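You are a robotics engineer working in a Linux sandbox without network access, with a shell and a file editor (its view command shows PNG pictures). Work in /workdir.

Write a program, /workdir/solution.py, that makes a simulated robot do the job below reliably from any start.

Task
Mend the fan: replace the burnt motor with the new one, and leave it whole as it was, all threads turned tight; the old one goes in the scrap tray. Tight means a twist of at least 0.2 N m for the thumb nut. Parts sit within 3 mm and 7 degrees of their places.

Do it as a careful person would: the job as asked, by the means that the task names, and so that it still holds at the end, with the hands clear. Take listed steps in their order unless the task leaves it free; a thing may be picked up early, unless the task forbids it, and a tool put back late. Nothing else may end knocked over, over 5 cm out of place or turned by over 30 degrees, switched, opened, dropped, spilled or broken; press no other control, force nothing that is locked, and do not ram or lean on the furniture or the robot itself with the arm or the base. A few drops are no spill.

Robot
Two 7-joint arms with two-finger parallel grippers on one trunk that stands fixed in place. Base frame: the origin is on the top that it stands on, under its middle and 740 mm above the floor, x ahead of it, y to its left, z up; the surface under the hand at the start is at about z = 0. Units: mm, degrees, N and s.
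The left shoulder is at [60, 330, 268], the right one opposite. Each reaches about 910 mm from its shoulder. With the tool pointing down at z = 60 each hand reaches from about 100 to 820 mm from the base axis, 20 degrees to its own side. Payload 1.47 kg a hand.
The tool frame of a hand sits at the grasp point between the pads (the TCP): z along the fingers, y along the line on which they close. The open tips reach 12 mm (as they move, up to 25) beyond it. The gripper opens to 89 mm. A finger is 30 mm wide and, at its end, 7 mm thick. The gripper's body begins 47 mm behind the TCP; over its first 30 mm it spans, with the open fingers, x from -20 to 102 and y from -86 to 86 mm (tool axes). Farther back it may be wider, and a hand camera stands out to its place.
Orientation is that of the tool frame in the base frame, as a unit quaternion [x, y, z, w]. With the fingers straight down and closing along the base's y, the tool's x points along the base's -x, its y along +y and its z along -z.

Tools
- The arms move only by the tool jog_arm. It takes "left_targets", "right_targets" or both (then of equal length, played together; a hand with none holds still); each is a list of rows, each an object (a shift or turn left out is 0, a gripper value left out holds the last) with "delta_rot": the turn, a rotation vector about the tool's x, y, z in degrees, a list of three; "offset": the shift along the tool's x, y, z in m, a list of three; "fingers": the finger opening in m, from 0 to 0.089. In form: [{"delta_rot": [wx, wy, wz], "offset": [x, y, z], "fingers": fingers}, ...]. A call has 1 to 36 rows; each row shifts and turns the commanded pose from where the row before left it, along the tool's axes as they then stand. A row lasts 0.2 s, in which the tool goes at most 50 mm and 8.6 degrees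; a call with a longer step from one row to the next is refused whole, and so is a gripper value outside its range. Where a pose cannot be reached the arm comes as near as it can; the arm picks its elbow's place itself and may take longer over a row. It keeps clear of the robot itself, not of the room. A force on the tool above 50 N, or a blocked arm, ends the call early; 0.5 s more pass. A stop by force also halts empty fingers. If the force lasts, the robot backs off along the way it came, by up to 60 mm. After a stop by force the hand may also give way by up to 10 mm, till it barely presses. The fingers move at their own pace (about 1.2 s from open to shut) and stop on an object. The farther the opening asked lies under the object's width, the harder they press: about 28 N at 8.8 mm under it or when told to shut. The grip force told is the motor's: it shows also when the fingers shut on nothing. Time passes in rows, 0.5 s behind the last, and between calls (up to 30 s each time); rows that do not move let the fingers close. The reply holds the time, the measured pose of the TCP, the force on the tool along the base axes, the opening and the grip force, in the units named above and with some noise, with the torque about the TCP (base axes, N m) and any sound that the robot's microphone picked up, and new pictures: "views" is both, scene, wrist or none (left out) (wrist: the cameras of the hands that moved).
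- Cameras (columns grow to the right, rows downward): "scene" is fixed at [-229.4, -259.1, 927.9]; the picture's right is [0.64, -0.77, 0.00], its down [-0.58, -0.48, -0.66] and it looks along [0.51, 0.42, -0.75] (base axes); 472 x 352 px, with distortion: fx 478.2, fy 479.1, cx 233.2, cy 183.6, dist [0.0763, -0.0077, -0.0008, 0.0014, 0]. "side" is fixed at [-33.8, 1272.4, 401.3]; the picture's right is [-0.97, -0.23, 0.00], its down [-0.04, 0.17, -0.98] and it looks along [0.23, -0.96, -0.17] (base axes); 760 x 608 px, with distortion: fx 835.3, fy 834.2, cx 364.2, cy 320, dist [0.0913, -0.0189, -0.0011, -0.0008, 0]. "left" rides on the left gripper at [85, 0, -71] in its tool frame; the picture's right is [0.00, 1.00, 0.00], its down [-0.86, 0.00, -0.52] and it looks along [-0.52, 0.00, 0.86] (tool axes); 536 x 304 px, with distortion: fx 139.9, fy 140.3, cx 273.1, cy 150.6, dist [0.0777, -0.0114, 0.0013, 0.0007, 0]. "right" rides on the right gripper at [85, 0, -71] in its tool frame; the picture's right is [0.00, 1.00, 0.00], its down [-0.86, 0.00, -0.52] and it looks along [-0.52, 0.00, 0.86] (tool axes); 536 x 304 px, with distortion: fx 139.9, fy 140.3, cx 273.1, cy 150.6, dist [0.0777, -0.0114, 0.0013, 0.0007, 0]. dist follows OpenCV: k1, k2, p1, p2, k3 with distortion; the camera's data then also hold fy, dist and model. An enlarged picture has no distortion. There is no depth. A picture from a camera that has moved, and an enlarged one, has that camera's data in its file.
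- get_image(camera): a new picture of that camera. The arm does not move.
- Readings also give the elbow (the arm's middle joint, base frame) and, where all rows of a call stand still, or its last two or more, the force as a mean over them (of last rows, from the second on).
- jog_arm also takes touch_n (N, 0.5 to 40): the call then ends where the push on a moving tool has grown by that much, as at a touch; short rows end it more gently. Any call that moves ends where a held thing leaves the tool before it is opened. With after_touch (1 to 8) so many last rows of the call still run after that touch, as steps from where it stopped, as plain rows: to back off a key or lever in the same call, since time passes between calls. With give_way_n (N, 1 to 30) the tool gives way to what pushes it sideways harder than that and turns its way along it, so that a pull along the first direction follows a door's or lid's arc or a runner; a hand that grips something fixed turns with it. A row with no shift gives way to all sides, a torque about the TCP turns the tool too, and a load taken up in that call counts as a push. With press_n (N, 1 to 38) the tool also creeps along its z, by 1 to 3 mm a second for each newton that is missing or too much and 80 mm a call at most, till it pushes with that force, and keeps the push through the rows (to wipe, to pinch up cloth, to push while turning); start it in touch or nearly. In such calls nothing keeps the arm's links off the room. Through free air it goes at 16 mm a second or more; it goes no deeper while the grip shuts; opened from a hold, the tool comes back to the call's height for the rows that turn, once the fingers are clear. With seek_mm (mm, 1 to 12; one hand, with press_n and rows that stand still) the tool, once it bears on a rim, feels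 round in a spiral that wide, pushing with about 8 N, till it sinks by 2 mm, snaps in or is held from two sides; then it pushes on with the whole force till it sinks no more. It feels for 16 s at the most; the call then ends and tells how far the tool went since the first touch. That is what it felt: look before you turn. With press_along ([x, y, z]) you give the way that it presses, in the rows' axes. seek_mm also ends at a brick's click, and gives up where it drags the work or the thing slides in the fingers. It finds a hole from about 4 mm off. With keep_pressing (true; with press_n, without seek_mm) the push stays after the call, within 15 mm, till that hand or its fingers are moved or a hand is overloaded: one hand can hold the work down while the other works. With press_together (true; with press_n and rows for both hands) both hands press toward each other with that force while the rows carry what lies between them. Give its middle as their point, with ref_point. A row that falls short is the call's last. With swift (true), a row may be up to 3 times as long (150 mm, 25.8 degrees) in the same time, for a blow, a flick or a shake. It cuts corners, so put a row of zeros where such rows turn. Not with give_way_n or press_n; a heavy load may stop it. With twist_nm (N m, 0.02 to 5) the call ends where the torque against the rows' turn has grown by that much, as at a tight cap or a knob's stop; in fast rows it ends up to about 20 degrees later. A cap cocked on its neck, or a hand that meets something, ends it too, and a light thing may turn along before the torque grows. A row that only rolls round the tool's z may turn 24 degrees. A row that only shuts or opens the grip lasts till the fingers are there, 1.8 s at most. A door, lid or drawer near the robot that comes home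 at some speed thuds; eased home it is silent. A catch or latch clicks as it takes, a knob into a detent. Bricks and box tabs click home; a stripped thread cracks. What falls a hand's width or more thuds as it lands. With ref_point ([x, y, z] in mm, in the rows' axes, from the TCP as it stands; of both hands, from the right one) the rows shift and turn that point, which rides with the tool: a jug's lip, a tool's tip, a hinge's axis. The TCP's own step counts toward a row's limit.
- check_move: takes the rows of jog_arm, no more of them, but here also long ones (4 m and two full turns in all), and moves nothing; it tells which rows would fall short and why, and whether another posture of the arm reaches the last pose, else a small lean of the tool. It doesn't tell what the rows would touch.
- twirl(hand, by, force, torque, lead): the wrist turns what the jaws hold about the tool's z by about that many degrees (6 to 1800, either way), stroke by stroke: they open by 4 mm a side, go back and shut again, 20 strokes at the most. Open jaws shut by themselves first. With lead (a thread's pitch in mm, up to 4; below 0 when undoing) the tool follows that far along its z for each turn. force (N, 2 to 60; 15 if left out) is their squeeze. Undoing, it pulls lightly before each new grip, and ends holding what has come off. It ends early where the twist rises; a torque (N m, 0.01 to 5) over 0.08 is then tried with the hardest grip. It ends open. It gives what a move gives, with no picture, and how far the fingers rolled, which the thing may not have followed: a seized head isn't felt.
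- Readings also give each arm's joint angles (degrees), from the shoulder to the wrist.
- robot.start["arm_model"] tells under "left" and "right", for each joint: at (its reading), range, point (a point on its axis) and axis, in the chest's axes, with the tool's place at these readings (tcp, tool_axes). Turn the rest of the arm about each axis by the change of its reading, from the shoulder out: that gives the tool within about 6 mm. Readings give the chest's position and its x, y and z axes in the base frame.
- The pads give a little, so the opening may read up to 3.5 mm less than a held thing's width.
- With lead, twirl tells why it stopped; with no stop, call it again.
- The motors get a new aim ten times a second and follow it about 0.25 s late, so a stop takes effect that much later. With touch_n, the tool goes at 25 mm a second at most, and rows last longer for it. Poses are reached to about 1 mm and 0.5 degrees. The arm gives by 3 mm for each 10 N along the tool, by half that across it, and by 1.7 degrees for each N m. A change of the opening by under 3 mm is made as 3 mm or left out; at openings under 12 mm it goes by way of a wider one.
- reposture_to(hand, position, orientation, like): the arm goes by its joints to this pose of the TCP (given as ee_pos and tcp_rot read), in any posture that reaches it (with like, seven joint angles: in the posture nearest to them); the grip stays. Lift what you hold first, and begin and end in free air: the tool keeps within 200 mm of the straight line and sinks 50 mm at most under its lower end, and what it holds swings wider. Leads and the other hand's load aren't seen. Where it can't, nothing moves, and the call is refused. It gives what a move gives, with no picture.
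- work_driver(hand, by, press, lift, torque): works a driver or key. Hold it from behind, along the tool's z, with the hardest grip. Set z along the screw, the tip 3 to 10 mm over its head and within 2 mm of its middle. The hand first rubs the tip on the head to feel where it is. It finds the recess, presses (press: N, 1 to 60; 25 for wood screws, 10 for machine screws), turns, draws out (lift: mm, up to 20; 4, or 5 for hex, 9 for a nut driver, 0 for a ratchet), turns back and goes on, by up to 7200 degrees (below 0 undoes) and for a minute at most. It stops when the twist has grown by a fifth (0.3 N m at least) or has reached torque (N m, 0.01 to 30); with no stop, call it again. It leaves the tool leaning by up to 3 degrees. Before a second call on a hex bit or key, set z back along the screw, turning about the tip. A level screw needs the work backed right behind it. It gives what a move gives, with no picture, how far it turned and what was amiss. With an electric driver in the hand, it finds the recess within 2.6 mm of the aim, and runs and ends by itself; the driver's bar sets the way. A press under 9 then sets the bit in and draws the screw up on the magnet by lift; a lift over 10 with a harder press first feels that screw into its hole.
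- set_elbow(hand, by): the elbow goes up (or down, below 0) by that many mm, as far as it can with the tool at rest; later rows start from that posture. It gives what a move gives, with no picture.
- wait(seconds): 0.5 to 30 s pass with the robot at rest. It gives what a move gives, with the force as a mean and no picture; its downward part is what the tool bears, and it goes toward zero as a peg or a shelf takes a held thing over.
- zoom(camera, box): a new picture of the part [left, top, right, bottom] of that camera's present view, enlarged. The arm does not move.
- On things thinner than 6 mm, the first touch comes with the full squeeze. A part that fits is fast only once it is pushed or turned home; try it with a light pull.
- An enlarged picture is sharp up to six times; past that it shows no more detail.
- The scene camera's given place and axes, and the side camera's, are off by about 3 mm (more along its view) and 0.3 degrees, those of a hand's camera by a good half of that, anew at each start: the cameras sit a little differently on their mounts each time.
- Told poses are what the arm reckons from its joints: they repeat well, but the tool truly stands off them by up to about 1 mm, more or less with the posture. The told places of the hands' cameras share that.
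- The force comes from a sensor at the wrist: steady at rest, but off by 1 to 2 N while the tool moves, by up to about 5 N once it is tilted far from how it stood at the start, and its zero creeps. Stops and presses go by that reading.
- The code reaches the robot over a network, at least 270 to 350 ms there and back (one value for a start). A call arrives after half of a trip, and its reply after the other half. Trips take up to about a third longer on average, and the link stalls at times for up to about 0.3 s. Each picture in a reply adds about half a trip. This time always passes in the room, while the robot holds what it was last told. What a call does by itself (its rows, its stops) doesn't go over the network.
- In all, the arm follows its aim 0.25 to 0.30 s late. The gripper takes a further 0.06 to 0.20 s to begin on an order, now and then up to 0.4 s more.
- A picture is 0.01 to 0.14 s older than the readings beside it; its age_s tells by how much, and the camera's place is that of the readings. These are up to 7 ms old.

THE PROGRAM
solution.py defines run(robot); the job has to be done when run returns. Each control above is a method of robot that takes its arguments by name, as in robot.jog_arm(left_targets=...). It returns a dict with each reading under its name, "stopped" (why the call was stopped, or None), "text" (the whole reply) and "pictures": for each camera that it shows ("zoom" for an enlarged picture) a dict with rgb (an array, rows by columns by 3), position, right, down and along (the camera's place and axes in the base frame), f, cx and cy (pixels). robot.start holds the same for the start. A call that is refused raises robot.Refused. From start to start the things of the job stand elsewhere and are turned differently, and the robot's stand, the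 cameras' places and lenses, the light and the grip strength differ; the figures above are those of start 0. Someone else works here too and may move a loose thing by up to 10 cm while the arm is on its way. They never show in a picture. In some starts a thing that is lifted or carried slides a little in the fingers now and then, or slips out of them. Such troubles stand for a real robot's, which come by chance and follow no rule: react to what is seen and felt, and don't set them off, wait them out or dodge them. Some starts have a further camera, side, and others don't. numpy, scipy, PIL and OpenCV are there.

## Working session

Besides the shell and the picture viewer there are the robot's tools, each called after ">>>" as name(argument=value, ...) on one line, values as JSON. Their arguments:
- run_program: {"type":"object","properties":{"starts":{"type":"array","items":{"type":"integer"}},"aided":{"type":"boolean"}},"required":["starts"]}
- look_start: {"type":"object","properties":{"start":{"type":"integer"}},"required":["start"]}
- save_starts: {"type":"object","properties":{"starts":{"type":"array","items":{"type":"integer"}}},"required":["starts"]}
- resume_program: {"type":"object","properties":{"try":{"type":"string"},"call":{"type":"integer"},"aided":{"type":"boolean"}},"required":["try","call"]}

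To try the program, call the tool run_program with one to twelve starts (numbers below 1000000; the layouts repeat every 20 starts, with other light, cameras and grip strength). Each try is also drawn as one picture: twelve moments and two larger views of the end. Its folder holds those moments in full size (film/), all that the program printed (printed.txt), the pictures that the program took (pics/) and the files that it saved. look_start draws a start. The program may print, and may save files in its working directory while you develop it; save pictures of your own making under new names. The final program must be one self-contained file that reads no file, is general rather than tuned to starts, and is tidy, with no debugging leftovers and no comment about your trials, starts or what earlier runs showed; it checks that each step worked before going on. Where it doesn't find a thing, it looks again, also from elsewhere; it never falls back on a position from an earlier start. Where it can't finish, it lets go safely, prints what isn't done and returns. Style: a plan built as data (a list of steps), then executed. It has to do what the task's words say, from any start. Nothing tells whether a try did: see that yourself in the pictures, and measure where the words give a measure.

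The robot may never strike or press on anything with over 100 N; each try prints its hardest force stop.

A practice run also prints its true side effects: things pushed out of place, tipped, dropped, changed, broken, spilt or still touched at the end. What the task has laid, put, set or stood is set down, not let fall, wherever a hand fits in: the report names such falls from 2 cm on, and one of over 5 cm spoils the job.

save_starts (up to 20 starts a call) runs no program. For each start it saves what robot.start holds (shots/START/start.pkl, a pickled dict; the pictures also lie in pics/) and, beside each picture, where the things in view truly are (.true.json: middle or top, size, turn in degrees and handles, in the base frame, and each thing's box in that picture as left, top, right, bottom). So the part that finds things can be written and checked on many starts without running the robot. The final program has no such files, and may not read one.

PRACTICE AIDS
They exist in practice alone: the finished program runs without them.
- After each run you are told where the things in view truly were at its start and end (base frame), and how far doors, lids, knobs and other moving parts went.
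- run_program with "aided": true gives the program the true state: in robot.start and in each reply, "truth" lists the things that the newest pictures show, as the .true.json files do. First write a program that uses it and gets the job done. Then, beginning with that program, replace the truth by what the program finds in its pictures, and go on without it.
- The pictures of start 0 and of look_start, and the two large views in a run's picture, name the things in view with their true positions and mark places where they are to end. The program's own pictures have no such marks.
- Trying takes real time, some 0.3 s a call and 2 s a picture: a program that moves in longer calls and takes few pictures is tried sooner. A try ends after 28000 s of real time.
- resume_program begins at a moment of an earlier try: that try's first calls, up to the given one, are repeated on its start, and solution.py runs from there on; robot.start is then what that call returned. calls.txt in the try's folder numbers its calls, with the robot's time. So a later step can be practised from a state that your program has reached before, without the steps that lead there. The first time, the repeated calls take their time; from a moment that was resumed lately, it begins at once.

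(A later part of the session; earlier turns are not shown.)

```bash
cd /workdir; cat src/d_arm.py src/e_room.py
```

```text
# ---------------------------------------------------------------------------------------- arms

class Trouble(Exception):
    """A step did not go as planned."""


class Refused(Trouble):
    """The robot would not make a move."""


class Slipped(Trouble):
    """The part has left the fingers."""


class Moved(Trouble):
    """A thing is no longer where it was seen."""


class Missing(Trouble):
    """A thing is not seen anywhere on the table."""


class Link:
    """The robot and its latest readings."""

    def __init__(self, robot):
        self.robot, self.readings = robot, dict(robot.start)

    def call(self, control, **arguments):
        try:
            reply = getattr(self.robot, control)(**arguments)
        except self.robot.Refused as refusal:
            raise Refused(str(refusal)) from refusal
        self.readings.update(reply)
        return reply


class Arm:
    GIVE = np.array([0.15, 0.15, 0.3])      # mm for each newton, along the tool's axes
    RADII = np.array([56] * 14 + [25, 35])  # of the balls of the skeleton
    HAND = np.arange(16) > 10               # which of those make up the hand

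    def __init__(self, link, side):
        start = link.robot.start
        self.link, self.side, self.outward = link, side, 1 if side == "left" else -1
        model, chest = start["arm_model"][side], Pose(start["chest position"], np.array(start["chest axes"]).T)
        self.zero, self.limits = np.array(model["at"]), np.array(model["range"])
        self.pivots, self.axes = chest(model["point"]), unit(np.array(model["axis"]) @ chest.R.T)
        self.tool = chest * Pose(model["tcp"], np.array(model["tool_axes"]).T)
        self.shoulder = self.pivots[0]
        self.lens = View(start["pictures"][side], fingers=[(gripper(round(self.opening)), self.pose)])
        self.lens_tool = self.pose
        self.mount, self.cast = np.zeros(6), self.lens.cast()
        self.aim = self.pose
        self.load = self.grip = None        # the thing held, and how
        self.station = None                 # the joints and the pose in which it waits, while it does
        self.way_back = []                  # while it holds the fan down: the poses by which it came
        self.bumps = np.empty((0, 7))       # postures in which it has met something unforeseen

    def read(self, name):
        return np.array(self.link.readings[f"{self.side}_{name}"], float)

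    @property
    def pose(self):
        return Pose(self.read("ee_pos"), Rotation.from_quat(self.read("tcp_rot")).as_matrix())

    @property
    def joints(self):
        return self.read("joint angles")

    @property
    def force(self):
        return self.read("contact_force")

    @property
    def twist(self):
        """The torque in N m with which the hand turns a thing clockwise, seen from above."""
        return self.read("ft_torque")[2]

    @property
    def opening(self):
        return float(self.read("grip_width"))

    @property
    def holds(self):
        return 0.3 * self.grip.width < self.opening < self.grip.width + 4 and self.read("gripper_force") > 3

    def bodies(self, pose):
        """The hand, with what it carries, as (shape, pose) for a pose of the tool."""
        hand = [(gripper(round(self.opening)), pose), (WRIST, pose)]
        return hand + ([(self.load.shape, pose * self.grip.pose)] if self.load else [])

    # Kinematics: each of these works on many postures at once.

    def forward(self, joints):
        """The joints' places and axes, and the tool's place and turn."""
        R, t = np.tile(np.eye(3), (len(joints), 1, 1)), np.zeros((len(joints), 3))
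        places, axes = [], []
        for pivot, axis, angles in zip(self.pivots, self.axes, (joints - self.zero).T):
            places.append(R @ pivot + t)
            axes.append(R @ axis)
            turn = Rotation.from_rotvec(axes[-1] * angles[:, None], degrees=True).as_matrix()
            R, t = turn @ R, np.einsum("nij,nj->ni", turn, t - places[-1]) + places[-1]
        return np.stack(places, 1), np.stack(axes, 1), R @ self.tool.t + t, R @ self.tool.R

    def solve(self, joints, goal, free=np.ones(7)):
        """Bring the tool to goal by the least joint movement; also tells which postures get there."""
        for _ in range(20):
            places, axes, t, R = self.forward(joints)
            error = np.hstack([goal.t - t, 250 * Rotation.from_matrix(goal.R @ R.transpose(0, 2, 1)).as_rotvec()])
            reached = np.linalg.norm(error, axis=1) < 1.5
            if reached.all():
                break
            J = np.concatenate([np.cross(axes, t[:, None] - places), 250 * axes], 2) * free[:, None]
            step = (J @ np.linalg.solve(J.transpose(0, 2, 1) @ J + 100 * np.eye(6), error[..., None]))[..., 0]
            joints = joints + np.degrees(step / np.maximum(1, np.abs(step).max(1, keepdims=True) / 0.35))
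        return joints, reached

    def postures(self, goal):
        """Postures that reach goal, with the elbow swung to either side."""
        rolls = (0,) if goal.lean > 165 else (-70, 0, 70)
        joints = np.array([[0, -20, swing, 130, roll, 60, 0.0] for roll in rolls for swing in range(-75, 76, 15)])
        _, axes, t, _ = self.forward(joints)
        bearings = [np.arctan2(p[..., 1] - self.shoulder[1], p[..., 0] - self.shoulder[0]) for p in (goal.t, t)]
        joints[:, 0] = np.degrees(bearings[0] - bearings[1]) * axes[:, 0, 2]
        _, axes, _, R = self.forward(joints)
        roll = R.transpose(0, 2, 1) @ goal.R
        joints[:, 6] = (np.degrees(np.arctan2(roll[:, 1, 0] - roll[:, 0, 1], roll[:, 0, 0] + roll[:, 1, 1]))
                        * (axes[:, 6] * R[:, :, 2]).sum(1))
        joints, reached = self.solve(joints, goal, free=np.array([1, 1, 0, 1, 1, 1, 1]))
        return wrap(joints[reached] - self.limits.mean(1)) + self.limits.mean(1)

    def slack(self, joints):
        """By how many degrees the joints stay off their stops, and the elbow and the wrist off being straight."""
        return np.column_stack([np.minimum(joints - self.limits[:, 0], self.limits[:, 1] - joints),
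                                joints[:, 3] - 35, joints[:, 5] - 8])

    def tool_poses(self, joints):
        return [Pose(t, R) for t, R in zip(*self.forward(joints)[2:])]

    def skeleton(self, joints):
        """The middles of balls that cover the arm, from the shoulder out to the fingers."""
        places, axes, t, R = self.forward(joints)
        shoulder, elbow, wrist = places[:, 1], places[:, 3], places[:, 5]
        upper, back, out = places[:, 2] - shoulder, self.outward * axes[:, 4], self.outward * axes
        return np.stack([shoulder + share * upper - bulge * out[:, 1]
                         for share, bulge in ((0, 0), (0, 78), (0.3, 60), (0.6, 10))]
                        + [elbow, elbow + 70 * out[:, 3], wrist + 255 * back + 35 * out[:, 3], wrist + 170 * back]
                        + [wrist + 85 * back + 25 * out[:, 5], wrist + 45 * out[:, 5], wrist]
                        + [t + R @ [x, 0, z] for x, z in ((0, -260), (0, -170), (0, -80), (92, -80), (0, 0))], 1)

    # Moves

    def command(self, control, **arguments):
        """A call that moves this arm; checks afterwards that the load is still there."""
        self.station = None
        reply = self.link.call(control, **arguments)
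        if reply["stopped"]:
            self.aim = self.pose
        if self.load and not self.holds:
            self.link.call("jog_arm", **{f"{self.side}_targets": [{}] * 4})     # the fingers may yet get a hold
        if self.load and not self.holds:
            thing, self.load, self.aim = self.load, None, self.pose
            thing.place, thing.pose = "lost", self.pose * self.grip.pose
            raise Slipped(f"the {thing.name} slipped out of the fingers")
        return reply

    def jog(self, rows, **options):
        return self.command("jog_arm", **{f"{self.side}_targets": rows}, **options)

    def rows(self, goal, step, turn=8.0):
        """The rows that lead to goal.  They are rounded as the robot takes them, so each one
        makes up for what the ones before it left out."""
        count = int(max(np.linalg.norm(goal.t - self.aim.t) / step, np.linalg.norm(self.aim.turn_to(goal)) / turn)) + 1
        rows, at = [], self.aim
        for k in range(count):
            ahead = self.aim.towards(goal, (k + 1) / count)
            shift, roll = at.inverse(ahead.t).round(1), at.turn_to(ahead).round(1)
            rows.append({"offset": (shift / 1000).round(4).tolist(), "delta_rot": roll.tolist()})
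            at = at * Pose(shift, spin(*roll))
        return rows, at

    def move(self, goal, step=40.0, turn=8.0, touch=None, twist=None):
        """Go in a straight line.  With touch or twist, stop at that force or torque, and tell
        whether it was felt."""
        start, (rows, self.aim) = self.aim, self.rows(goal, step, turn)
        limit = {"touch_n": touch} if touch else {"twist_nm": twist} if twist else {}
        for first in range(0, len(rows), 36):
            stopped = self.jog(rows[first:first + 36], **limit)["stopped"]
            if stopped and (not limit or any(word in stopped for word in ("blocked", "its limit", "left the tool"))):
                raise Trouble(f"the {self.side} arm was stopped: {stopped}")
            if stopped:
                whole, done = (np.r_[pose.t - start.t, start.turn_to(pose)] for pose in (goal, self.pose))
                self.aim = start.towards(goal, done @ whole / (whole @ whole))
                return True
        return False

    def settle(self, goal):
        """Go to a pose in free air and correct what is left."""
        self.move(goal)
        for _ in range(2):
            if np.linalg.norm(self.pose.t - goal.t) < 1.3 and np.linalg.norm(self.pose.turn_to(goal)) < 0.8:
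                return
            self.aim = self.pose
            self.move(goal)
        if np.linalg.norm(self.pose.t - goal.t) > 3:
            raise Trouble(f"the {self.side} hand did not get to its place")

    def can_move(self, goal):
        rows = self.rows(goal, 30)[0][:36]
        return "fall short" not in self.link.call("check_move", **{f"{self.side}_targets": rows})["text"]

    def swing(self, goal, joints):
        """Go to a pose by the joints.  If something is in the way, remember where and come back."""
        for pose, like in ((goal, joints), (self.pose, self.joints)):
            if not self.command("reposture_to", hand=self.side, position=pose.t.tolist(), like=like.tolist(),
                                orientation=Rotation.from_matrix(pose.R).as_quat().tolist())["stopped"]:
                self.aim = pose
                break
            self.bumps = np.vstack([self.bumps, self.joints])
        if self.aim is not goal:
            raise Trouble(f"something is in the {self.side} arm's way")

    def set_fingers(self, opening):
        if abs(opening - self.opening) > 2:
            self.jog([{"fingers": opening / 1000}, {}])

    def push(self, force, rounds=5, until=None):
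        """Bear on what the hand touches till the force on the tool is this one (base axes).
        Ends early, and says so, when the sound named by until is heard."""
        for _ in range(rounds):
            missing = force - self.force
            if np.linalg.norm(missing) < 1 + 0.05 * np.linalg.norm(force):
                break
            self.move(self.aim.shifted(-self.aim.R @ (0.9 * self.GIVE * (missing @ self.aim.R))), step=2.5)
            if until and until in self.link.readings["text"]:
                return True
        return False

    def seek(self):
        """Press the load down lightly and feel round for the place where it sinks in."""
        self.jog([{}, {}], press_n=8, seek_mm=4, press_along=(-self.pose.R[2]).tolist())
        self.aim = self.pose.shifted(-self.pose.R @ (self.GIVE * (self.force @ self.pose.R)))

    def look(self, points=None, margin=0.0):
        """A picture from this hand, enlarged to the points and margin mm round them."""
        if points is None:
            picture = self.link.call("get_image", camera=self.side)["pictures"][self.side]
        else:
            points = np.vstack([points + [x, y, 0] for x, y in product((-margin, margin), repeat=2)])
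            pixels = self.lens.project((self.lens_tool * self.pose.inverse)(points))
            full = np.array(self.lens.rgb.shape[1::-1])
            low, high = np.clip(pixels.min(0), 0, full), np.clip(pixels.max(0), 0, full)
            size = np.clip(high - low, full / 6, full)
            low = np.clip((low + high - size) / 2, 0, full - size)
            box = [int(edge) for edge in (*low, *(low + size))]
            picture = self.link.call("zoom", camera=self.side, box=box)["pictures"]["zoom"]
        return View(picture, self.mount, [(gripper(round(self.opening)), self.pose)], self.cast)


# ------------------------------------------------------------------------------------ planning

HOVER = 205     # the TCP's height at which a hand and its load pass over the fan
HIGH = 380      # and over the leaflet
DETOUR = 25     # the cost of having to put a part down and take it again
first = itemgetter(0)

# Ways for shut fingers to bear on the frame's plate from the side, below the guard: the place (x, y) on the
# plate, the hand's swing away from straight out, and its tilt.
HOLDS = [(42, 68, -15, 55), (42, 72, -30, 63), (42, 66, 15, 55), (36, 68, 0, -38), (40, 73, 15, -38)]


def above(pose):
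    return pose.at_height(max(HOVER, pose.t[2]))


def drawn(tool, distance):
    """A tool pose drawn back upwards, as straight up as the gap between the fingers leads."""
    closing = tool.R[:, 1]
    return tool.shifted(distance * unit([0, 0, 1] - closing[2] * closing))


class Room:
    """What stands round the arms, and the choice of postures and ways that keep clear of it."""

    def __init__(self, arms, things):
        self.arms, self.things = arms, things
        self.low, self.high = np.array([-600.0, -500, 0]), np.array([630.0, 500, 2000])     # no wall within these
        self.failures = []          # (arm, tool pose) that have not worked in the present step

    def other(self, arm):
        return self.arms[arm is self.arms[0]]

    def note(self, thing, pose):
        """Keep a thing's pose; the parts in the fan go with its frame."""
        thing.pose = pose
        for part in self.things.values():
            if part.place == "fan" and self.things["frame"].pose:
                part.pose = self.seat(part)

    def seat(self, part):
        return self.things["frame"].pose * part.seat

    def loose_parts(self):
        return [thing for thing in self.things.values() if thing.handlings and thing.place == "table"]

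    def bodies(self, *but):
        return [(thing.shape, thing.pose) for thing in self.things.values()
                if thing.pose and thing.place not in ("hand", "lost") and thing not in but]

    def station(self, arm):
        """The joints and the pose in which an arm waits while the other one works."""
        return arm.station or self.rest_station(arm)

    def rest_station(self, arm):
        """Out of the other arm's way: as far aside as the wall allows, with the shoulder's bulge to the rear."""
        end = self.high[1] if arm.outward > 0 else -self.low[1]
        aside = np.degrees(np.arcsin(np.clip((end - abs(arm.shoulder[1]) - 150) / 470, 0, 0.6)))
        joints = np.array([100, 0, -100 - aside, 90, 0, 90, 50])
        return joints, arm.tool_poses(joints[None])[0]

    def obstacles(self, arm, *but):
        hand = self.station(self.other(arm))[1]
        return self.bodies(*but) + [(MAST, Pose()), (COLUMNS, Pose()), (gripper(0), hand), (WRIST, hand)]

    def elbow_room(self, arm, joints, beside):
        """How many mm each posture has to spare towards the walls, the table, the mast, the leaflet,
        the arm's own shoulder, the other arm, whose joints are beside, and whatever it has bumped into."""
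        balls, radii, hand, leaflet = arm.skeleton(joints), arm.RADII, arm.HAND, self.things["leaflet"].pose
        walls = np.minimum(balls - self.low, self.high - balls) - radii[:, None]
        room = np.minimum(MAST.distance(balls) - radii, walls[..., 2])
        if leaflet:
            room = np.minimum(room, LEAFLET.distance(leaflet.inverse(balls)) - radii)
        own = (np.linalg.norm(balls[:, :, None] - balls[:, None, :4], axis=3).min(2) - radii - radii[0])[:, hand]
        apart = np.linalg.norm(balls[:, :, None] - self.other(arm).skeleton(beside[None])[0], axis=3)
        apart = (apart - radii - radii[:, None])[:, ~np.outer(hand, hand)]
        bumps = 6 * np.abs(joints[:, None] - arm.bumps)[..., :6].max(2)
        return np.hstack([walls[..., :2].min(2) - 10, room[:, ~hand] - 10, own, apart - 22, bumps - 80]).min(1)

    def strain(self, arm, joints):
        """How awkward each posture is; infinite where it must not be taken."""
        slack = arm.slack(joints)
        spare = self.elbow_room(arm, joints, self.station(self.other(arm))[0])
        cost = 5 * (ramp(-slack, -25, -5) ** 2).sum(1) + 4 * ramp(-spare, -40, 0) ** 2 + (joints[:, 2] / 50) ** 2
        return np.where((slack.min(1) < 5) | (spare < 0), np.inf, cost)

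    def postures(self, arm, poses):
        """Postures for the last of some poses that a hand passes through, and the strain of that way."""
        joints = arm.postures(poses[0])
        costs = np.zeros(len(joints))
        for pose in poses if len(joints) else ():
            joints, reached = arm.solve(joints, pose)
            costs = np.where(reached, costs + 2 * self.strain(arm, joints) / len(poses), np.inf)
        return joints, costs

    def cost(self, arm, poses, opening, but=None):
        """How ill it suits an arm to work at the first of these poses, coming by way of the others."""
        cost = sum(20.0 for failed, pose in self.failures if failed is arm
                   and np.linalg.norm(pose.t - poses[0].t) + np.linalg.norm(pose.turn_to(poses[0])) < 15)
        obstacles = self.obstacles(arm, but)
        for pose in poses:
            hand = [(gripper(round(opening)), pose), (WRIST, pose)]
            gaps = np.array([gap(hand, [obstacle]) for obstacle in obstacles])
            if gaps.min() < (1.5 if pose.t[2] < poses[0].t[2] + 30 else 6):
                return np.inf
            cost += 16 * ((1 - gaps / 25) ** 2).sum() / max(len(poses), 2)
        return cost + self.postures(arm, poses)[1].min(initial=np.inf)

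    def way(self, part, place, grip):
        """The poses that a hand takes with a part at some place; the last is the one above, where it arrives."""
        tool = grip.tool(place)
        rolls = (part.sweep, -part.sweep) if part.sweep and np.linalg.norm(place.t - self.seat(part).t) < 1 else ()
        return [tool, *(tool * upright(yaw=roll) for roll in rolls),
                *(drawn(tool, distance) for distance in (20, 45) if grip.makeshift), above(drawn(tool, 45))]

    def best_place(self, part, places, arm, grip, for_later=False):
        """The (cost, place) at which an arm best holds a part; the places come in order of liking.
        A part that is left there for later should also be easy to fetch."""
        best = (np.inf, None)
        for rank, place in enumerate(places):
            if rank / 20 + 4 < best[0]:
                cost = (rank / 20 + np.linalg.norm(place.t - arm.shoulder) / 300
                        + self.cost(arm, self.way(part, place, grip), grip.opening, part))
                if for_later and cost < best[0]:
                    left = replace(part, pose=place, place="table")
                    cost += np.clip(self.best_grip(left, [self.seat(part)])[0] - 20, 0, 2 * DETOUR)
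                best = min(best, (cost, place), key=first)
        return best

    def best_grip(self, part, onward=(), arms=None):
        """The (cost, arm, grip) with which a part is best taken and brought to one of the onward places."""
        options = [(1.5 * DETOUR * grip.makeshift + grip.short / 2 + part.rests(grip)[0].lean / 3 + grip.width / 12
                    + (180 - grip.tool(part.pose).lean) / 5 + bool(arm.station), arm, grip)
                   for grip in part.grips() for arm in arms or self.arms]
        best = (np.inf, None, None)
        for cost, arm, grip in sorted(options, key=first):
            if cost + 1 < best[0]:
                cost += self.best_place(part, [part.pose], arm, grip)[0]
                if cost < best[0] and onward and not grip.makeshift:
                    cost += min(DETOUR, self.best_place(part, onward, arm, grip)[0])
                best = min(best, (cost, arm, grip), key=first)
        return best

    def best_hold(self, part):
        """The arm that best holds the frame's plate down while the other pulls a part, and the poses
        of its way there in the frame's axes."""
        frame, holds = self.things["frame"], []
        for (x, y, swing, tilt), mirror, side in product(HOLDS, (-1, 1), range(0, 360, 90)):
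            out = upright(yaw=mirror * swing)([0, 1, 0])
            tool = hand_down([mirror * x, y, 6], mirror * swing - 90 * np.sign(tilt), tilt)
            tool = tool * Pose([15 * np.sign(tilt), 0, -24])
            way = [upright(yaw=side) * tool.shifted(out * far).raised(up) for far, up in ((0, 0), (42, 36), (48, 170))]
            poses = [frame.pose * pose for pose in way]
            if poses[-1].t[0] > frame.pose.t[0] - 100:      # not from between the fan and the trunk
                holds += [(self.cost(arm, poses, 0, frame) + max(0, y - 68), arm, way) for arm in self.arms]
        best = (np.inf,)
        for cost, arm, way in sorted(holds, key=first):
            if cost + 3 < best[0]:
                joints, costs = self.postures(arm, [frame.pose * pose for pose in way + way[:1]])
                station, arm.station = arm.station, (joints[costs.argmin()], frame.pose * way[0])
                cost += self.best_grip(part, arms=[self.other(arm)])[0]
                arm.station, best = station, min(best, (cost, arm, way), key=first)
        if best[0] == np.inf:
            raise Trouble("no hand can hold the fan down")
        return best[1:]

    # Travel

    def is_clear(self, arm, start, end, ends):
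        """Whether the arm can go evenly by its joints from one posture to another.  Next to one of
        the ends of its whole route, the way may be as tight as it is there."""
        joints = np.linspace(start, end, int(np.abs((end - start) / [4, 4, 4, 4, 8, 8, 12]).max()) + 3)
        other, given = self.other(arm), [k for k in (0, -1) if np.allclose(joints[k], ends[k])]
        poses, spare = arm.tool_poses(joints), self.elbow_room(arm, joints, other.joints)
        heights, leans = np.array([(pose.t[2], pose.lean) for pose in poses]).T
        if (spare.min() < spare[given].min(initial=0) - 3 or heights.min() < min(heights[[0, -1]]) - 40
                or arm.load and leans.min() < min(135, *leans[[0, -1]] - 10)):
            return False
        obstacles = self.bodies() + [(MAST, Pose()), (COLUMNS, Pose())] + other.bodies(other.pose)
        least = min((gap(arm.bodies(poses[k]), obstacles, 20) for k in given), default=20) - 3
        return all(gap(arm.bodies(pose), obstacles) > least for pose in poses)

    def routes(self, arm, end):
        """Clear chains of postures from the present one to end: direct, lifted, or by some detour."""
        start = arm.joints
        ends = np.array([start, end])
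        low = arm.tool_poses(ends)
        high = [pose.at_height(max(pose.t[2], HIGH)) for pose in low]
        up, down = (arm.solve(joints[None], pose)[0][0] for joints, pose in zip(ends, high))
        halfway = []
        for (a, b), joints in ((low, ends.mean(0)[None]), (high, (up + down)[None] / 2)):
            halfway.append(arm.solve(joints, Pose((a.t + b.t) / 2, arm.tool_poses(joints)[0].R))[0][0])
        detours = np.random.default_rng(0).normal(size=(200, 7)) * [40, 25, 20, 20, 25, 10, 0]
        detours = (up + down) / 2 + detours * np.linspace(0.3, 1.5, 200)[:, None]
        up, down = ([via] * bool(arm.slack(via[None]).min() > 0 and self.is_clear(arm, *leg, ends))
                    for via, leg in ((up, (start, up)), (down, (down, end))))
        for vias in ([], halfway[:1], up, down, up + down, *(up + [via] + down for via in (halfway[1], *detours))):
            stops = [start, *vias, end]
            legs = list(zip(stops, stops[1:]))
            longest_first = sorted(legs, key=lambda leg: -np.ptp(leg, 0).max())
            if (all(arm.slack(via[None]).min() > 0 for via in vias)
                    and all(self.is_clear(arm, a, b, ends) for a, b in longest_first)):
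                yield np.vstack([np.linspace(a, b, int(np.abs(b - a)[:6].max() / 75) + 2)[1:] for a, b in legs])

    def take_posture(self, arm, end, pose):
        """Bring an arm into a posture with this tool pose, and tell whether there was a way."""
        for attempt in range(4):
            steps = next(islice(self.routes(arm, end), attempt * attempt, None), None)
            if steps is None:
                break
            steps = steps[np.r_[np.abs(np.diff(steps, axis=0)).max(1) > 2, True]]
            with suppress(Refused):
                for goal, joints in zip(arm.tool_poses(steps)[:-1] + [pose], steps):
                    arm.swing(goal, joints)
                return True
        return False

    def go(self, arm, *poses):
        """Bring a hand through free air to the last of these poses, in a posture that suits them all."""
        joints, costs = self.postures(arm, poses)
        costs = costs + np.abs(joints - arm.joints)[:, :6].sum(1) / 200
        choices = np.argsort(costs)[:min(4, np.isfinite(costs).sum())]
        if not any(self.take_posture(arm, joints[choice], poses[-1]) for choice in choices):
            raise Trouble(f"the {arm.side} arm has no clear way")

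    def travel(self, arm, *poses):
        """The same, after putting the other arm out of the way."""
        self.rest(self.other(arm))
        self.go(arm, *poses)

    def rest(self, arm):
        """Put an arm out of the way; if it is hemmed in, the other one goes first."""
        for mover in (arm, self.other(arm), arm):
            if not mover.station and self.take_posture(mover, *self.rest_station(mover)):
                mover.station = mover.joints, mover.pose
            if arm.station:
                return
        raise Trouble(f"the {arm.side} arm has no clear way to its rest")
```

```bash
cd /workdir; sed -n 1,400p src/f_job.py
```

```text
# ------------------------------------------------------------------------------------- finding

TABLE = (-100, -800), (700, 900)
# Where the left hand's camera overlooks the table, as (x, y, z, yaw); the right one's places lie opposite.
LOOKOUTS = [(425, 370, HIGH, 10), (420, 200, HIGH, 0), (300, 400, 300, 30), (400, 60, 320, 90), (330, 250, 300, 150)]


class Finder:
    """Finds things with the hand cameras and notes their poses in the room."""

    def __init__(self, room):
        self.room, self.frame, self.leaflet = room, room.things["frame"], room.things["leaflet"]
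        self.chart = None           # of the whole table, from the last survey

    def covers(self, arm, *but):
        """The bodies that may hide something from a hand's camera."""
        return self.room.bodies(self.leaflet, *but) + arm.bodies(arm.pose)[2:]

    def confirm(self, arm, thing, guess, play=8.0):
        """Look closely at where a thing is thought to stand, and note its pose if it is there."""
        shape = thing.shape
        view = arm.look(guess(shape.points), margin=play + 6)
        turn = min(np.degrees(play / shape.radius), 12) * (shape.period > 1)
        pose, score = fit([view], shape, guess, [play, play, 0, 0, 0, turn], self.covers(arm, thing))
        if score < 0.45 or (thing.place != "tray" and not arm.load and likeness(view, shape, pose) < 0.1):
            return False
        self.room.note(thing, pose)
        return True

    def candidates(self, chart, thing):
        """The poses in which a chart may show a thing standing on the mat."""
        for score, guess in chart.search(thing.shape):
            taken = any(np.linalg.norm(pose.t - guess.t) < 0.4 * shape.radius + 5 and pose.t[2] < 3
                        for shape, pose in self.room.bodies(thing))
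            if score > 0.1 and not taken:
                before = thing.pose.yaw if thing.pose else guess.yaw
                yield upright(*guess.t, before + wrap(guess.yaw - before, thing.shape.period))

    def search(self, arms, chart, thing):
        """Try the likeliest places for a thing on a chart, with the nearest camera first."""
        for guess in self.candidates(chart, thing):
            if thing is self.leaflet:
                self.room.note(thing, guess)
                return True
            if any(self.confirm(arm, thing, guess, 12)
                   for arm in sorted(arms, key=lambda arm: np.linalg.norm(arm.pose.t - guess.t))):
                return True
        return False

    def overviews(self):
        """Charts of the whole table, seen from more and more places."""
        arms, views = [arm for arm in self.room.arms if not arm.way_back], []
        for rank, (x, y, z, yaw) in enumerate(LOOKOUTS):
            for arm in arms:
                lookout = hand_down([x, arm.outward * y, z if self.leaflet.pose else HIGH], arm.outward * yaw)
                with suppress(Trouble):
                    (self.room.travel if rank else self.room.go)(arm, lookout)
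                if rank or arm is arms[-1]:
                    views += [each.look() for each in ([arm] if rank else arms)]
                    self.note_walls(Chart(views, *TABLE, 3))
                    self.chart = Chart(views[:], np.maximum(TABLE[0], self.room.low[:2]), self.room.high[:2], 3)
                    yield self.chart

    def survey(self, missing):
        """Look over the table till these things are found."""
        for chart in self.overviews():
            missing = [thing for thing in missing if not self.search(self.room.arms, chart, thing)]
            if not missing:
                return
        raise Missing(f"the {missing[0].name} is not to be found")

    def note_walls(self, chart):
        """There is no wall above the mat, as far as it reaches in one piece from before the robot."""
        _, patches = cv2.connectedComponents(cv2.morphologyEx(np.uint8(chart.layer("mat", 0) > 0.8), cv2.MORPH_OPEN,
                                                              np.ones((5, 5))))
        mat = (patches > 0) & np.isin(patches, patches[np.linalg.norm(chart.grid, axis=2) < 400])
        xs, ys = chart.grid[mat.sum(1) > 30, 0, 0], chart.grid[0, mat.sum(0) > 30, 1]
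        if len(xs) and len(ys):
            self.room.low[1] = min(self.room.low[1], ys.min())
            self.room.high = np.maximum(self.room.high, [xs.max(), ys.max(), 0])

    def check(self, arm, thing):
        """Look at a thing once more.  If it is not where it was, ask for a new start."""
        before = thing.pose
        if self.confirm(arm, thing, before):
            return
        near = before.t[:2] - 170, before.t[:2] + 170
        if thing.handlings:
            thing.place = "lost"
        elif not self.search([arm], Chart([arm.look(before(thing.shape.points), margin=120)], *near, 2), thing):
            arm.move(above(arm.aim))
            self.survey([thing])
        raise Moved(f"the {thing.name} is not where it was")

    def watch(self, arm):
        """Check on those things round a hand in whose place its camera now shows bare mat."""
        view, near = arm.look(), 110 + arm.load.shape.radius
        for thing in self.room.things.values():
            if (thing.place == "table" and thing is not self.leaflet
                    and np.linalg.norm((thing.pose.t - arm.pose.t)[:2]) < near + thing.shape.radius):
                body = thing.pose(np.vstack([points for name, points in thing.shape.colours.items() if name != "mat"]))
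                if view.sample(view.colour("mat"), view.project(body)[None]).mean() > 0.8:
                    self.check(arm, thing)

    def bare_places(self, arm, rest):
        """Poses in which an arm's load would rest free on the mat, the handiest first."""
        chart, points = self.chart, rest(arm.load.shape.points[::3])
        bare = np.uint8(chart.layer("mat", 0) > 0.5)
        for body, pose in self.room.bodies():
            cells = (pose(body.points)[:, :2] - chart.low) / chart.cell
            cv2.fillConvexPoly(bare, cv2.convexHull(np.int32(cells[:, ::-1]).copy()), 0)
        free = distance_transform_edt(bare) * chart.cell
        spots = chart.grid[::7, ::7][free[::7, ::7] > (45 if rest.lean < 1 else 80)]
        reach = np.linalg.norm(spots - arm.shoulder[:2], axis=1)
        awkward = np.abs(reach - np.clip(reach, 290, 520)) + 2 * np.maximum(0, 150 - spots[:, 0])
        spots = spots[np.argsort(np.linalg.norm(spots - self.frame.pose.t[:2], axis=1) + 3 * awkward)]
        places = (upright(*spot, 0, yaw) for spot in spots for yaw in range(0, 360, 45))
        return list(islice((place * rest for place in places if chart.lookup(free, place(points)).min() > 33), 400))

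    def check_grip(self, arm):
        """See whether the load has slid in the fingers, and if so, how it lies now."""
        part, held = arm.load, arm.pose * arm.grip.pose
        if part.soft:
            return
        views = [arm.look(held(part.shape.points), margin=8)]
        twist = 2 * (part.shape.period > 1)
        _, snug_score = fit(views, part.shape, held, [1, 0.7, 1, 0.5, 1, twist], axes=arm.pose.R)
        slid, slid_score = fit(views, part.shape, held, [6, 0.7, 8, 0.5, 12, twist], axes=arm.pose.R)
        change = np.linalg.norm(slid(part.shape.points) - held(part.shape.points), axis=1).mean()
        if max(snug_score, slid_score) < 0.4 or arm.opening < arm.grip.width - 5:
            arm.grip.makeshift = True
        elif slid_score > snug_score + 0.05 and change > 2:
            arm.grip.pose = arm.pose.inverse * slid

    def sits(self, arm, part):
        """Whether the camera shows a part in its place in the fan."""
        self.check(arm, self.frame)
        seat, covers = self.room.seat(part), self.covers(arm, part)
        views = [arm.look(seat(part.shape.points), margin=10)]
        twist = 3 * (part.shape.period > 1)
        _, seated = fit(views, part.shape, seat, [1, 1, 0.5, 0.5, 0.5, twist], covers)
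        _, astray = fit(views, part.shape, seat.raised(5), [3, 3, 7, 6, 6, 2 * twist], covers)
        return seated > max(0.55, astray - 0.12)

    # Parts that have fallen

    def viewpoints(self, point):
        """The arm that best looks at a point, and two poses for it that show the point from different sides."""
        covers, choices = self.room.bodies(self.leaflet) + [(MAST, Pose()), (COLUMNS, Pose())], []
        near = point + circle(8, 8, count=6)
        for arm in self.room.arms:
            poses = [hand_down([*point[:2], HOVER], yaw) * Pose([x, y, 0]) for yaw in range(0, 360, 30)
                     for x, y in ((0, 0), (70, 0), (20, -110), (20, 110))]
            eyes = np.array([(pose * arm.lens_tool.inverse)(arm.lens.eye) for pose in poses])
            hidden = [np.any([body.hides(at.inverse(near), at.inverse(eye)) for body, at in covers], 0) for eye in eyes]
            costs = (np.array([self.room.cost(arm, [pose], arm.opening) for pose in poses]) + 20 * np.mean(hidden, 1)
                     + np.linalg.norm(eyes - point, axis=1) / 25 + 2 * bool(arm.station) + 10 * bool(arm.load))
            pairs = costs + costs[:, None] + np.maximum(0, 160 - np.linalg.norm(eyes - eyes[:, None], axis=2)) / 4
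            choices.append((pairs.min(), arm, [poses[k] for k in np.unravel_index(pairs.argmin(), pairs.shape)]))
        cost, arm, poses = min(choices, key=first)
        return arm, sorted(poses, key=lambda pose: np.linalg.norm(arm.pose.turn_to(pose))) if cost < np.inf else []

    def look_round(self, point, margin):
        arm, poses = self.viewpoints(point)
        views = []
        for pose in poses:
            self.room.travel(arm, pose)
            views.append(arm.look(point + [[0, 0, -20], [0, 0, 20]], margin))
        return views

    def sweep(self, views, part, point, reach):
        known, blinds = self.room.bodies(self.leaflet), [(LEAFLET, self.leaflet.pose), (MAST, Pose())]
        return sweep(views, [view.strays(known, blinds) for view in views], part.shape, point, reach) if views else []

    def leads(self, part):
        """Points near which a lost part may lie: first round where it was last, then on the whole table."""
        shape, known = part.shape, self.room.bodies(self.leaflet) + [(MAST, Pose()), (COLUMNS, Pose())]
        last = part.pose(shape.middle) * [1, 1, 0]
        views = self.look_round(last, 200)
        swept = distinct((pose(shape.middle) for pose in self.sweep(views, part, last, 200)), np.array, 40)
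        for chart in chain([Chart(views, last[:2] - 220, last[:2] + 220, 2)] * bool(views), self.overviews()):
            patches = (point for score, point in (chart.patches(part.colour) if part.colour else ()) if score > 0.1
                       and min(body.distance(pose.inverse(point)) for body, pose in known) > 3)
            for _ in range(2):
                yield from islice(swept, 1)
                yield from islice(patches, 1)
            yield from (pose(shape.middle) for pose in islice(self.candidates(chart, part), 1))
            yield last

    def match(self, views, part, point, reach):
        """The pose near a point in which some views best show a part, and the share of its edges that agree."""
        shape, covers, seat = part.shape, self.room.bodies(self.leaflet), self.room.seat(part)

        def rated(guess):
            pose, score = fit(views, shape, guess, [3, 3, 3, *[np.degrees(3 / shape.size)] * 3], covers)
            merit = (agreement(views, shape, pose, covers) - 0.62).sum() if shape.lowest(pose) > -4 else -np.inf
            return merit, pose, score

        guesses = list(islice(distinct(self.sweep(views, part, point, reach),
                                       lambda pose: pose([[0, 0, -10], [0, 0, 20]]), 9), 16))
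        if np.linalg.norm((seat.t - point)[:2]) < reach + shape.radius:
            guesses += [seat, seat.raised(THREAD)]
        found = sorted(map(rated, guesses), key=first)[-3:]
        found += [rated(pose) for _, pose, _ in found]
        merit, pose, score = max(found, key=first, default=(0, None, 0))
        return pose, score * (merit > -20)

    def examine(self, part, point):
        """Look closely at a lead, and if the part is there, note how it lies.  A doubtful find gets a second look."""
        reach = 35 + part.shape.size / 2
        for enough in (0.75, 0.65):
            views = self.look_round(point, reach + part.shape.size)
            pose, score = self.match(views, part, point, reach)
            if score < 0.5:
                break
            before, point = point, pose(part.shape.middle)
            if score > enough and np.linalg.norm((point - before)[:2]) < 30:
                self.note_fallen(part, pose)
                self.check_neighbours(part, views)
                return True
        return False

    def check_neighbours(self, part, views):
        """See that a part that has fallen has not knocked another one aside."""
        for other in self.room.loose_parts():
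            body, covers = (other.shape, other.pose), self.room.bodies(self.leaflet, other)
            if (other is not part and gap([(part.shape, part.pose)], [body]) < 8
                    and fit(views, *body, [3, 3, 0, 0, 0, 3], covers)[1] < 0.45):
                other.place = "lost"
                raise Moved(f"the {other.name} has been knocked aside")

    def note_fallen(self, part, pose):
        shape, off = part.shape, self.room.seat(part).inverse * pose
        in_tray = (np.abs(self.room.things["tray"].pose.inverse(pose(shape.points))) < [62, 73, 90]).all()
        if shape.period == 1:
            pose = leaning(pose.t, pose.heading, pose.lean)
        if (np.linalg.norm(off.t[:2]) < 3 and off.t[2] < (THREAD + 3 if part.sweep else 2) and off.lean < 7
                and abs(wrap(off.yaw, shape.period)) < 6):
            part.place = "fan"
        elif in_tray and shape is BURNT_MOTOR:
            part.place = "tray"
        elif pose.lean < 8 and pose.t[2] < 2.5:
            part.place, pose = "table", upright(*pose.t[:2], 0, pose.yaw)
        else:
            part.place = "astray"
        self.room.note(part, pose)

    def hunt(self, part):
        """Find a part that has fallen or been moved, however it lies."""
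        if not any(self.examine(part, point) for point in distinct(self.leads(part), itemgetter(slice(2)), 20)):
            raise Missing(f"the {part.name} is not to be found")


# ------------------------------------------------------------------------------------- threads

class Strokes:
    """A hand that stands round a thumb nut and turns it by strokes; sense is 1 to do it up, -1 to undo it."""

    def __init__(self, arm, nut, sense):
        self.arm, self.nut, self.sense = arm, nut, sense
        self.middle, self.idle_twist = arm.aim, arm.twist

    @property
    def rolled(self):
        return self.sense * self.middle.turn_to(self.arm.aim)[2]

    def open_at(self, rolled):
        self.arm.set_fingers(self.arm.grip.opening)
        self.arm.move(self.arm.aim * upright(yaw=self.sense * (rolled - self.rolled)), turn=22)

    def regrip(self, bear_down=0.0):
        """Take the nut anew, and press on it with that force so that the fan does not turn along."""
        arm, give = self.arm, bear_down * self.arm.GIVE[2]
        self.open_at(-self.nut.sweep)
        if give:
            arm.move(arm.aim.raised(give))
        self.idle_twist = arm.twist
        arm.set_fingers(0)
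        if not arm.holds:
            self.nut.place = "lost"
            raise Trouble(f"the fingers missed the {self.nut.name}")
        if give:
            arm.move(arm.aim.raised(-give), step=1.5)

    def turn(self, angle, pace, twist=None):
        """Turn the nut by that angle at the most, at pace degrees a row; tells whether the twist was felt."""
        if not self.arm.holds or self.rolled > self.nut.sweep - 2:
            self.regrip()
        before = self.rolled
        angle = min(angle, self.nut.sweep - before)
        felt = self.arm.move(self.arm.aim * upright(yaw=self.sense * angle), turn=pace, twist=twist)
        self.nut.turns += self.sense * (self.rolled - before) / 360
        return felt

    def undo(self):
        """Turn the nut till it is past the end of its thread.  It is eased wherever it turns hard."""
        hard = True
        for _ in range(4 * THREAD + 10):
            if self.nut.turns < -0.3:
                return self.open_at(0)
            if hard:
                self.regrip(bear_down=12)
                self.turn(40, 2)
                self.regrip()
            hard = self.turn(180, 8, twist=0.15)
        raise Trouble(f"the {self.nut.name} will not turn")

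    def run_down(self):
        """Turn the nut till it bears, and tell whether that is at the far end of its thread."""
        while not self.turn(180, 8 if self.nut.turns < THREAD - 1 else 4, twist=0.1):
            if self.nut.turns > THREAD + 2:
                self.nut.turns = THREAD
                return False
        return self.nut.turns > THREAD - 1

    def tighten(self):
        """Turn on in small steps till the twist is half as much again as what counts as tight, or the
        fingers have slid round on the nut.  It must have been well over what counts."""
        most = 0.0
        for step in range(36):
            if step % 9 == 0:
                self.regrip(bear_down=12)
            self.turn(4, 2.1)
            most = max(most, self.arm.twist - self.idle_twist)
            if most > 1.5 * TIGHT:
                break
        self.nut.turns = THREAD
        self.arm.set_fingers(self.arm.grip.opening)
        if most < 1.2 * TIGHT:
            raise Trouble(f"the {self.nut.name} does not get tight")


# ----------------------------------------------------------------------------------------- job

class Job:
    """The steps of the plan.  Each goes on from the state it finds, so it can be begun again."""

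    def __init__(self, robot):
        link = Link(robot)
        self.arms = [Arm(link, side) for side in ("left", "right")]
        self.things = list_things()
        self.frame = self.things["frame"]
        self.room = Room(self.arms, self.things)
        self.finder = Finder(self.room)
        self.working = None         # the arm that is at work, and the tool pose it is making for

    @property
    def carrier(self):
        return next((arm for arm in self.arms if arm.load), None)

    # Getting to know the table and the fan

    def survey(self, *things):
        for arm in self.arms:
            arm.move(arm.aim.at_height(max(HIGH, arm.aim.t[2])))
        self.finder.survey(things)

    def calibrate(self, frame):
        """Learn how each camera sits on its hand, by looking at the fan from two sides."""
        for arm in self.arms:
            poses = [hand_down(frame.pose([0, 0, HOVER + 25]), yaw) for yaw in range(0, 360, 15)]
            costs = np.array([self.room.cost(arm, [pose], arm.opening) for pose in poses])
            best = np.argmin(costs + np.roll(costs, -12))
            views = []
            for pose in (poses[best], poses[(best + 12) % 24]):
                self.room.travel(arm, pose)
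                self.finder.check(arm, frame)
                views.append(arm.look(frame.pose(FRAME.points), margin=8))
            arm.mount, pose = calibrate(views, FRAME, frame.pose)
            self.room.note(frame, pose)

    def look_into_fan(self):
        """A close view of the fan from above, and the arm that took it."""
        options = [(self.room.cost(arm, [pose], arm.opening) + 3 * bool(arm.station), arm, pose) for arm in self.arms
                   for pose in (hand_down(self.frame.pose([0, 0, HOVER]), yaw) for yaw in range(0, 360, 30))]
        _, arm, pose = min(options, key=first)
        self.working = arm, pose
        self.room.travel(arm, pose)
        self.finder.check(arm, self.frame)
        return [arm.look(self.frame.pose(circle(70, 55)), margin=8)], arm

    def note_yaw(self, part):
        """See how a part is turned in the fan."""
        views, arm = self.look_into_fan()
        covers = self.finder.covers(arm, part)
        fits = [fit(views, part.shape, part.pose * upright(yaw=yaw), [1, 1, 0, 0, 0, 8], covers)
                for yaw in range(0, part.shape.period, 12)]
        pose, score = max(fits, key=itemgetter(1))
        if score < 0.4:
            raise Trouble(f"the {part.name} is not seen in the fan")
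        part.seat = upright(*part.seat.t, pose.yaw - self.frame.pose.yaw)
        self.room.note(self.frame, self.frame.pose)

    def note_layout(self, *parts):
        """The frame looks the same from its four sides; the parts in it tell which is which."""
        views, _ = self.look_into_fan()
        scores = {}
        for turn in range(0, 360, 90):
```

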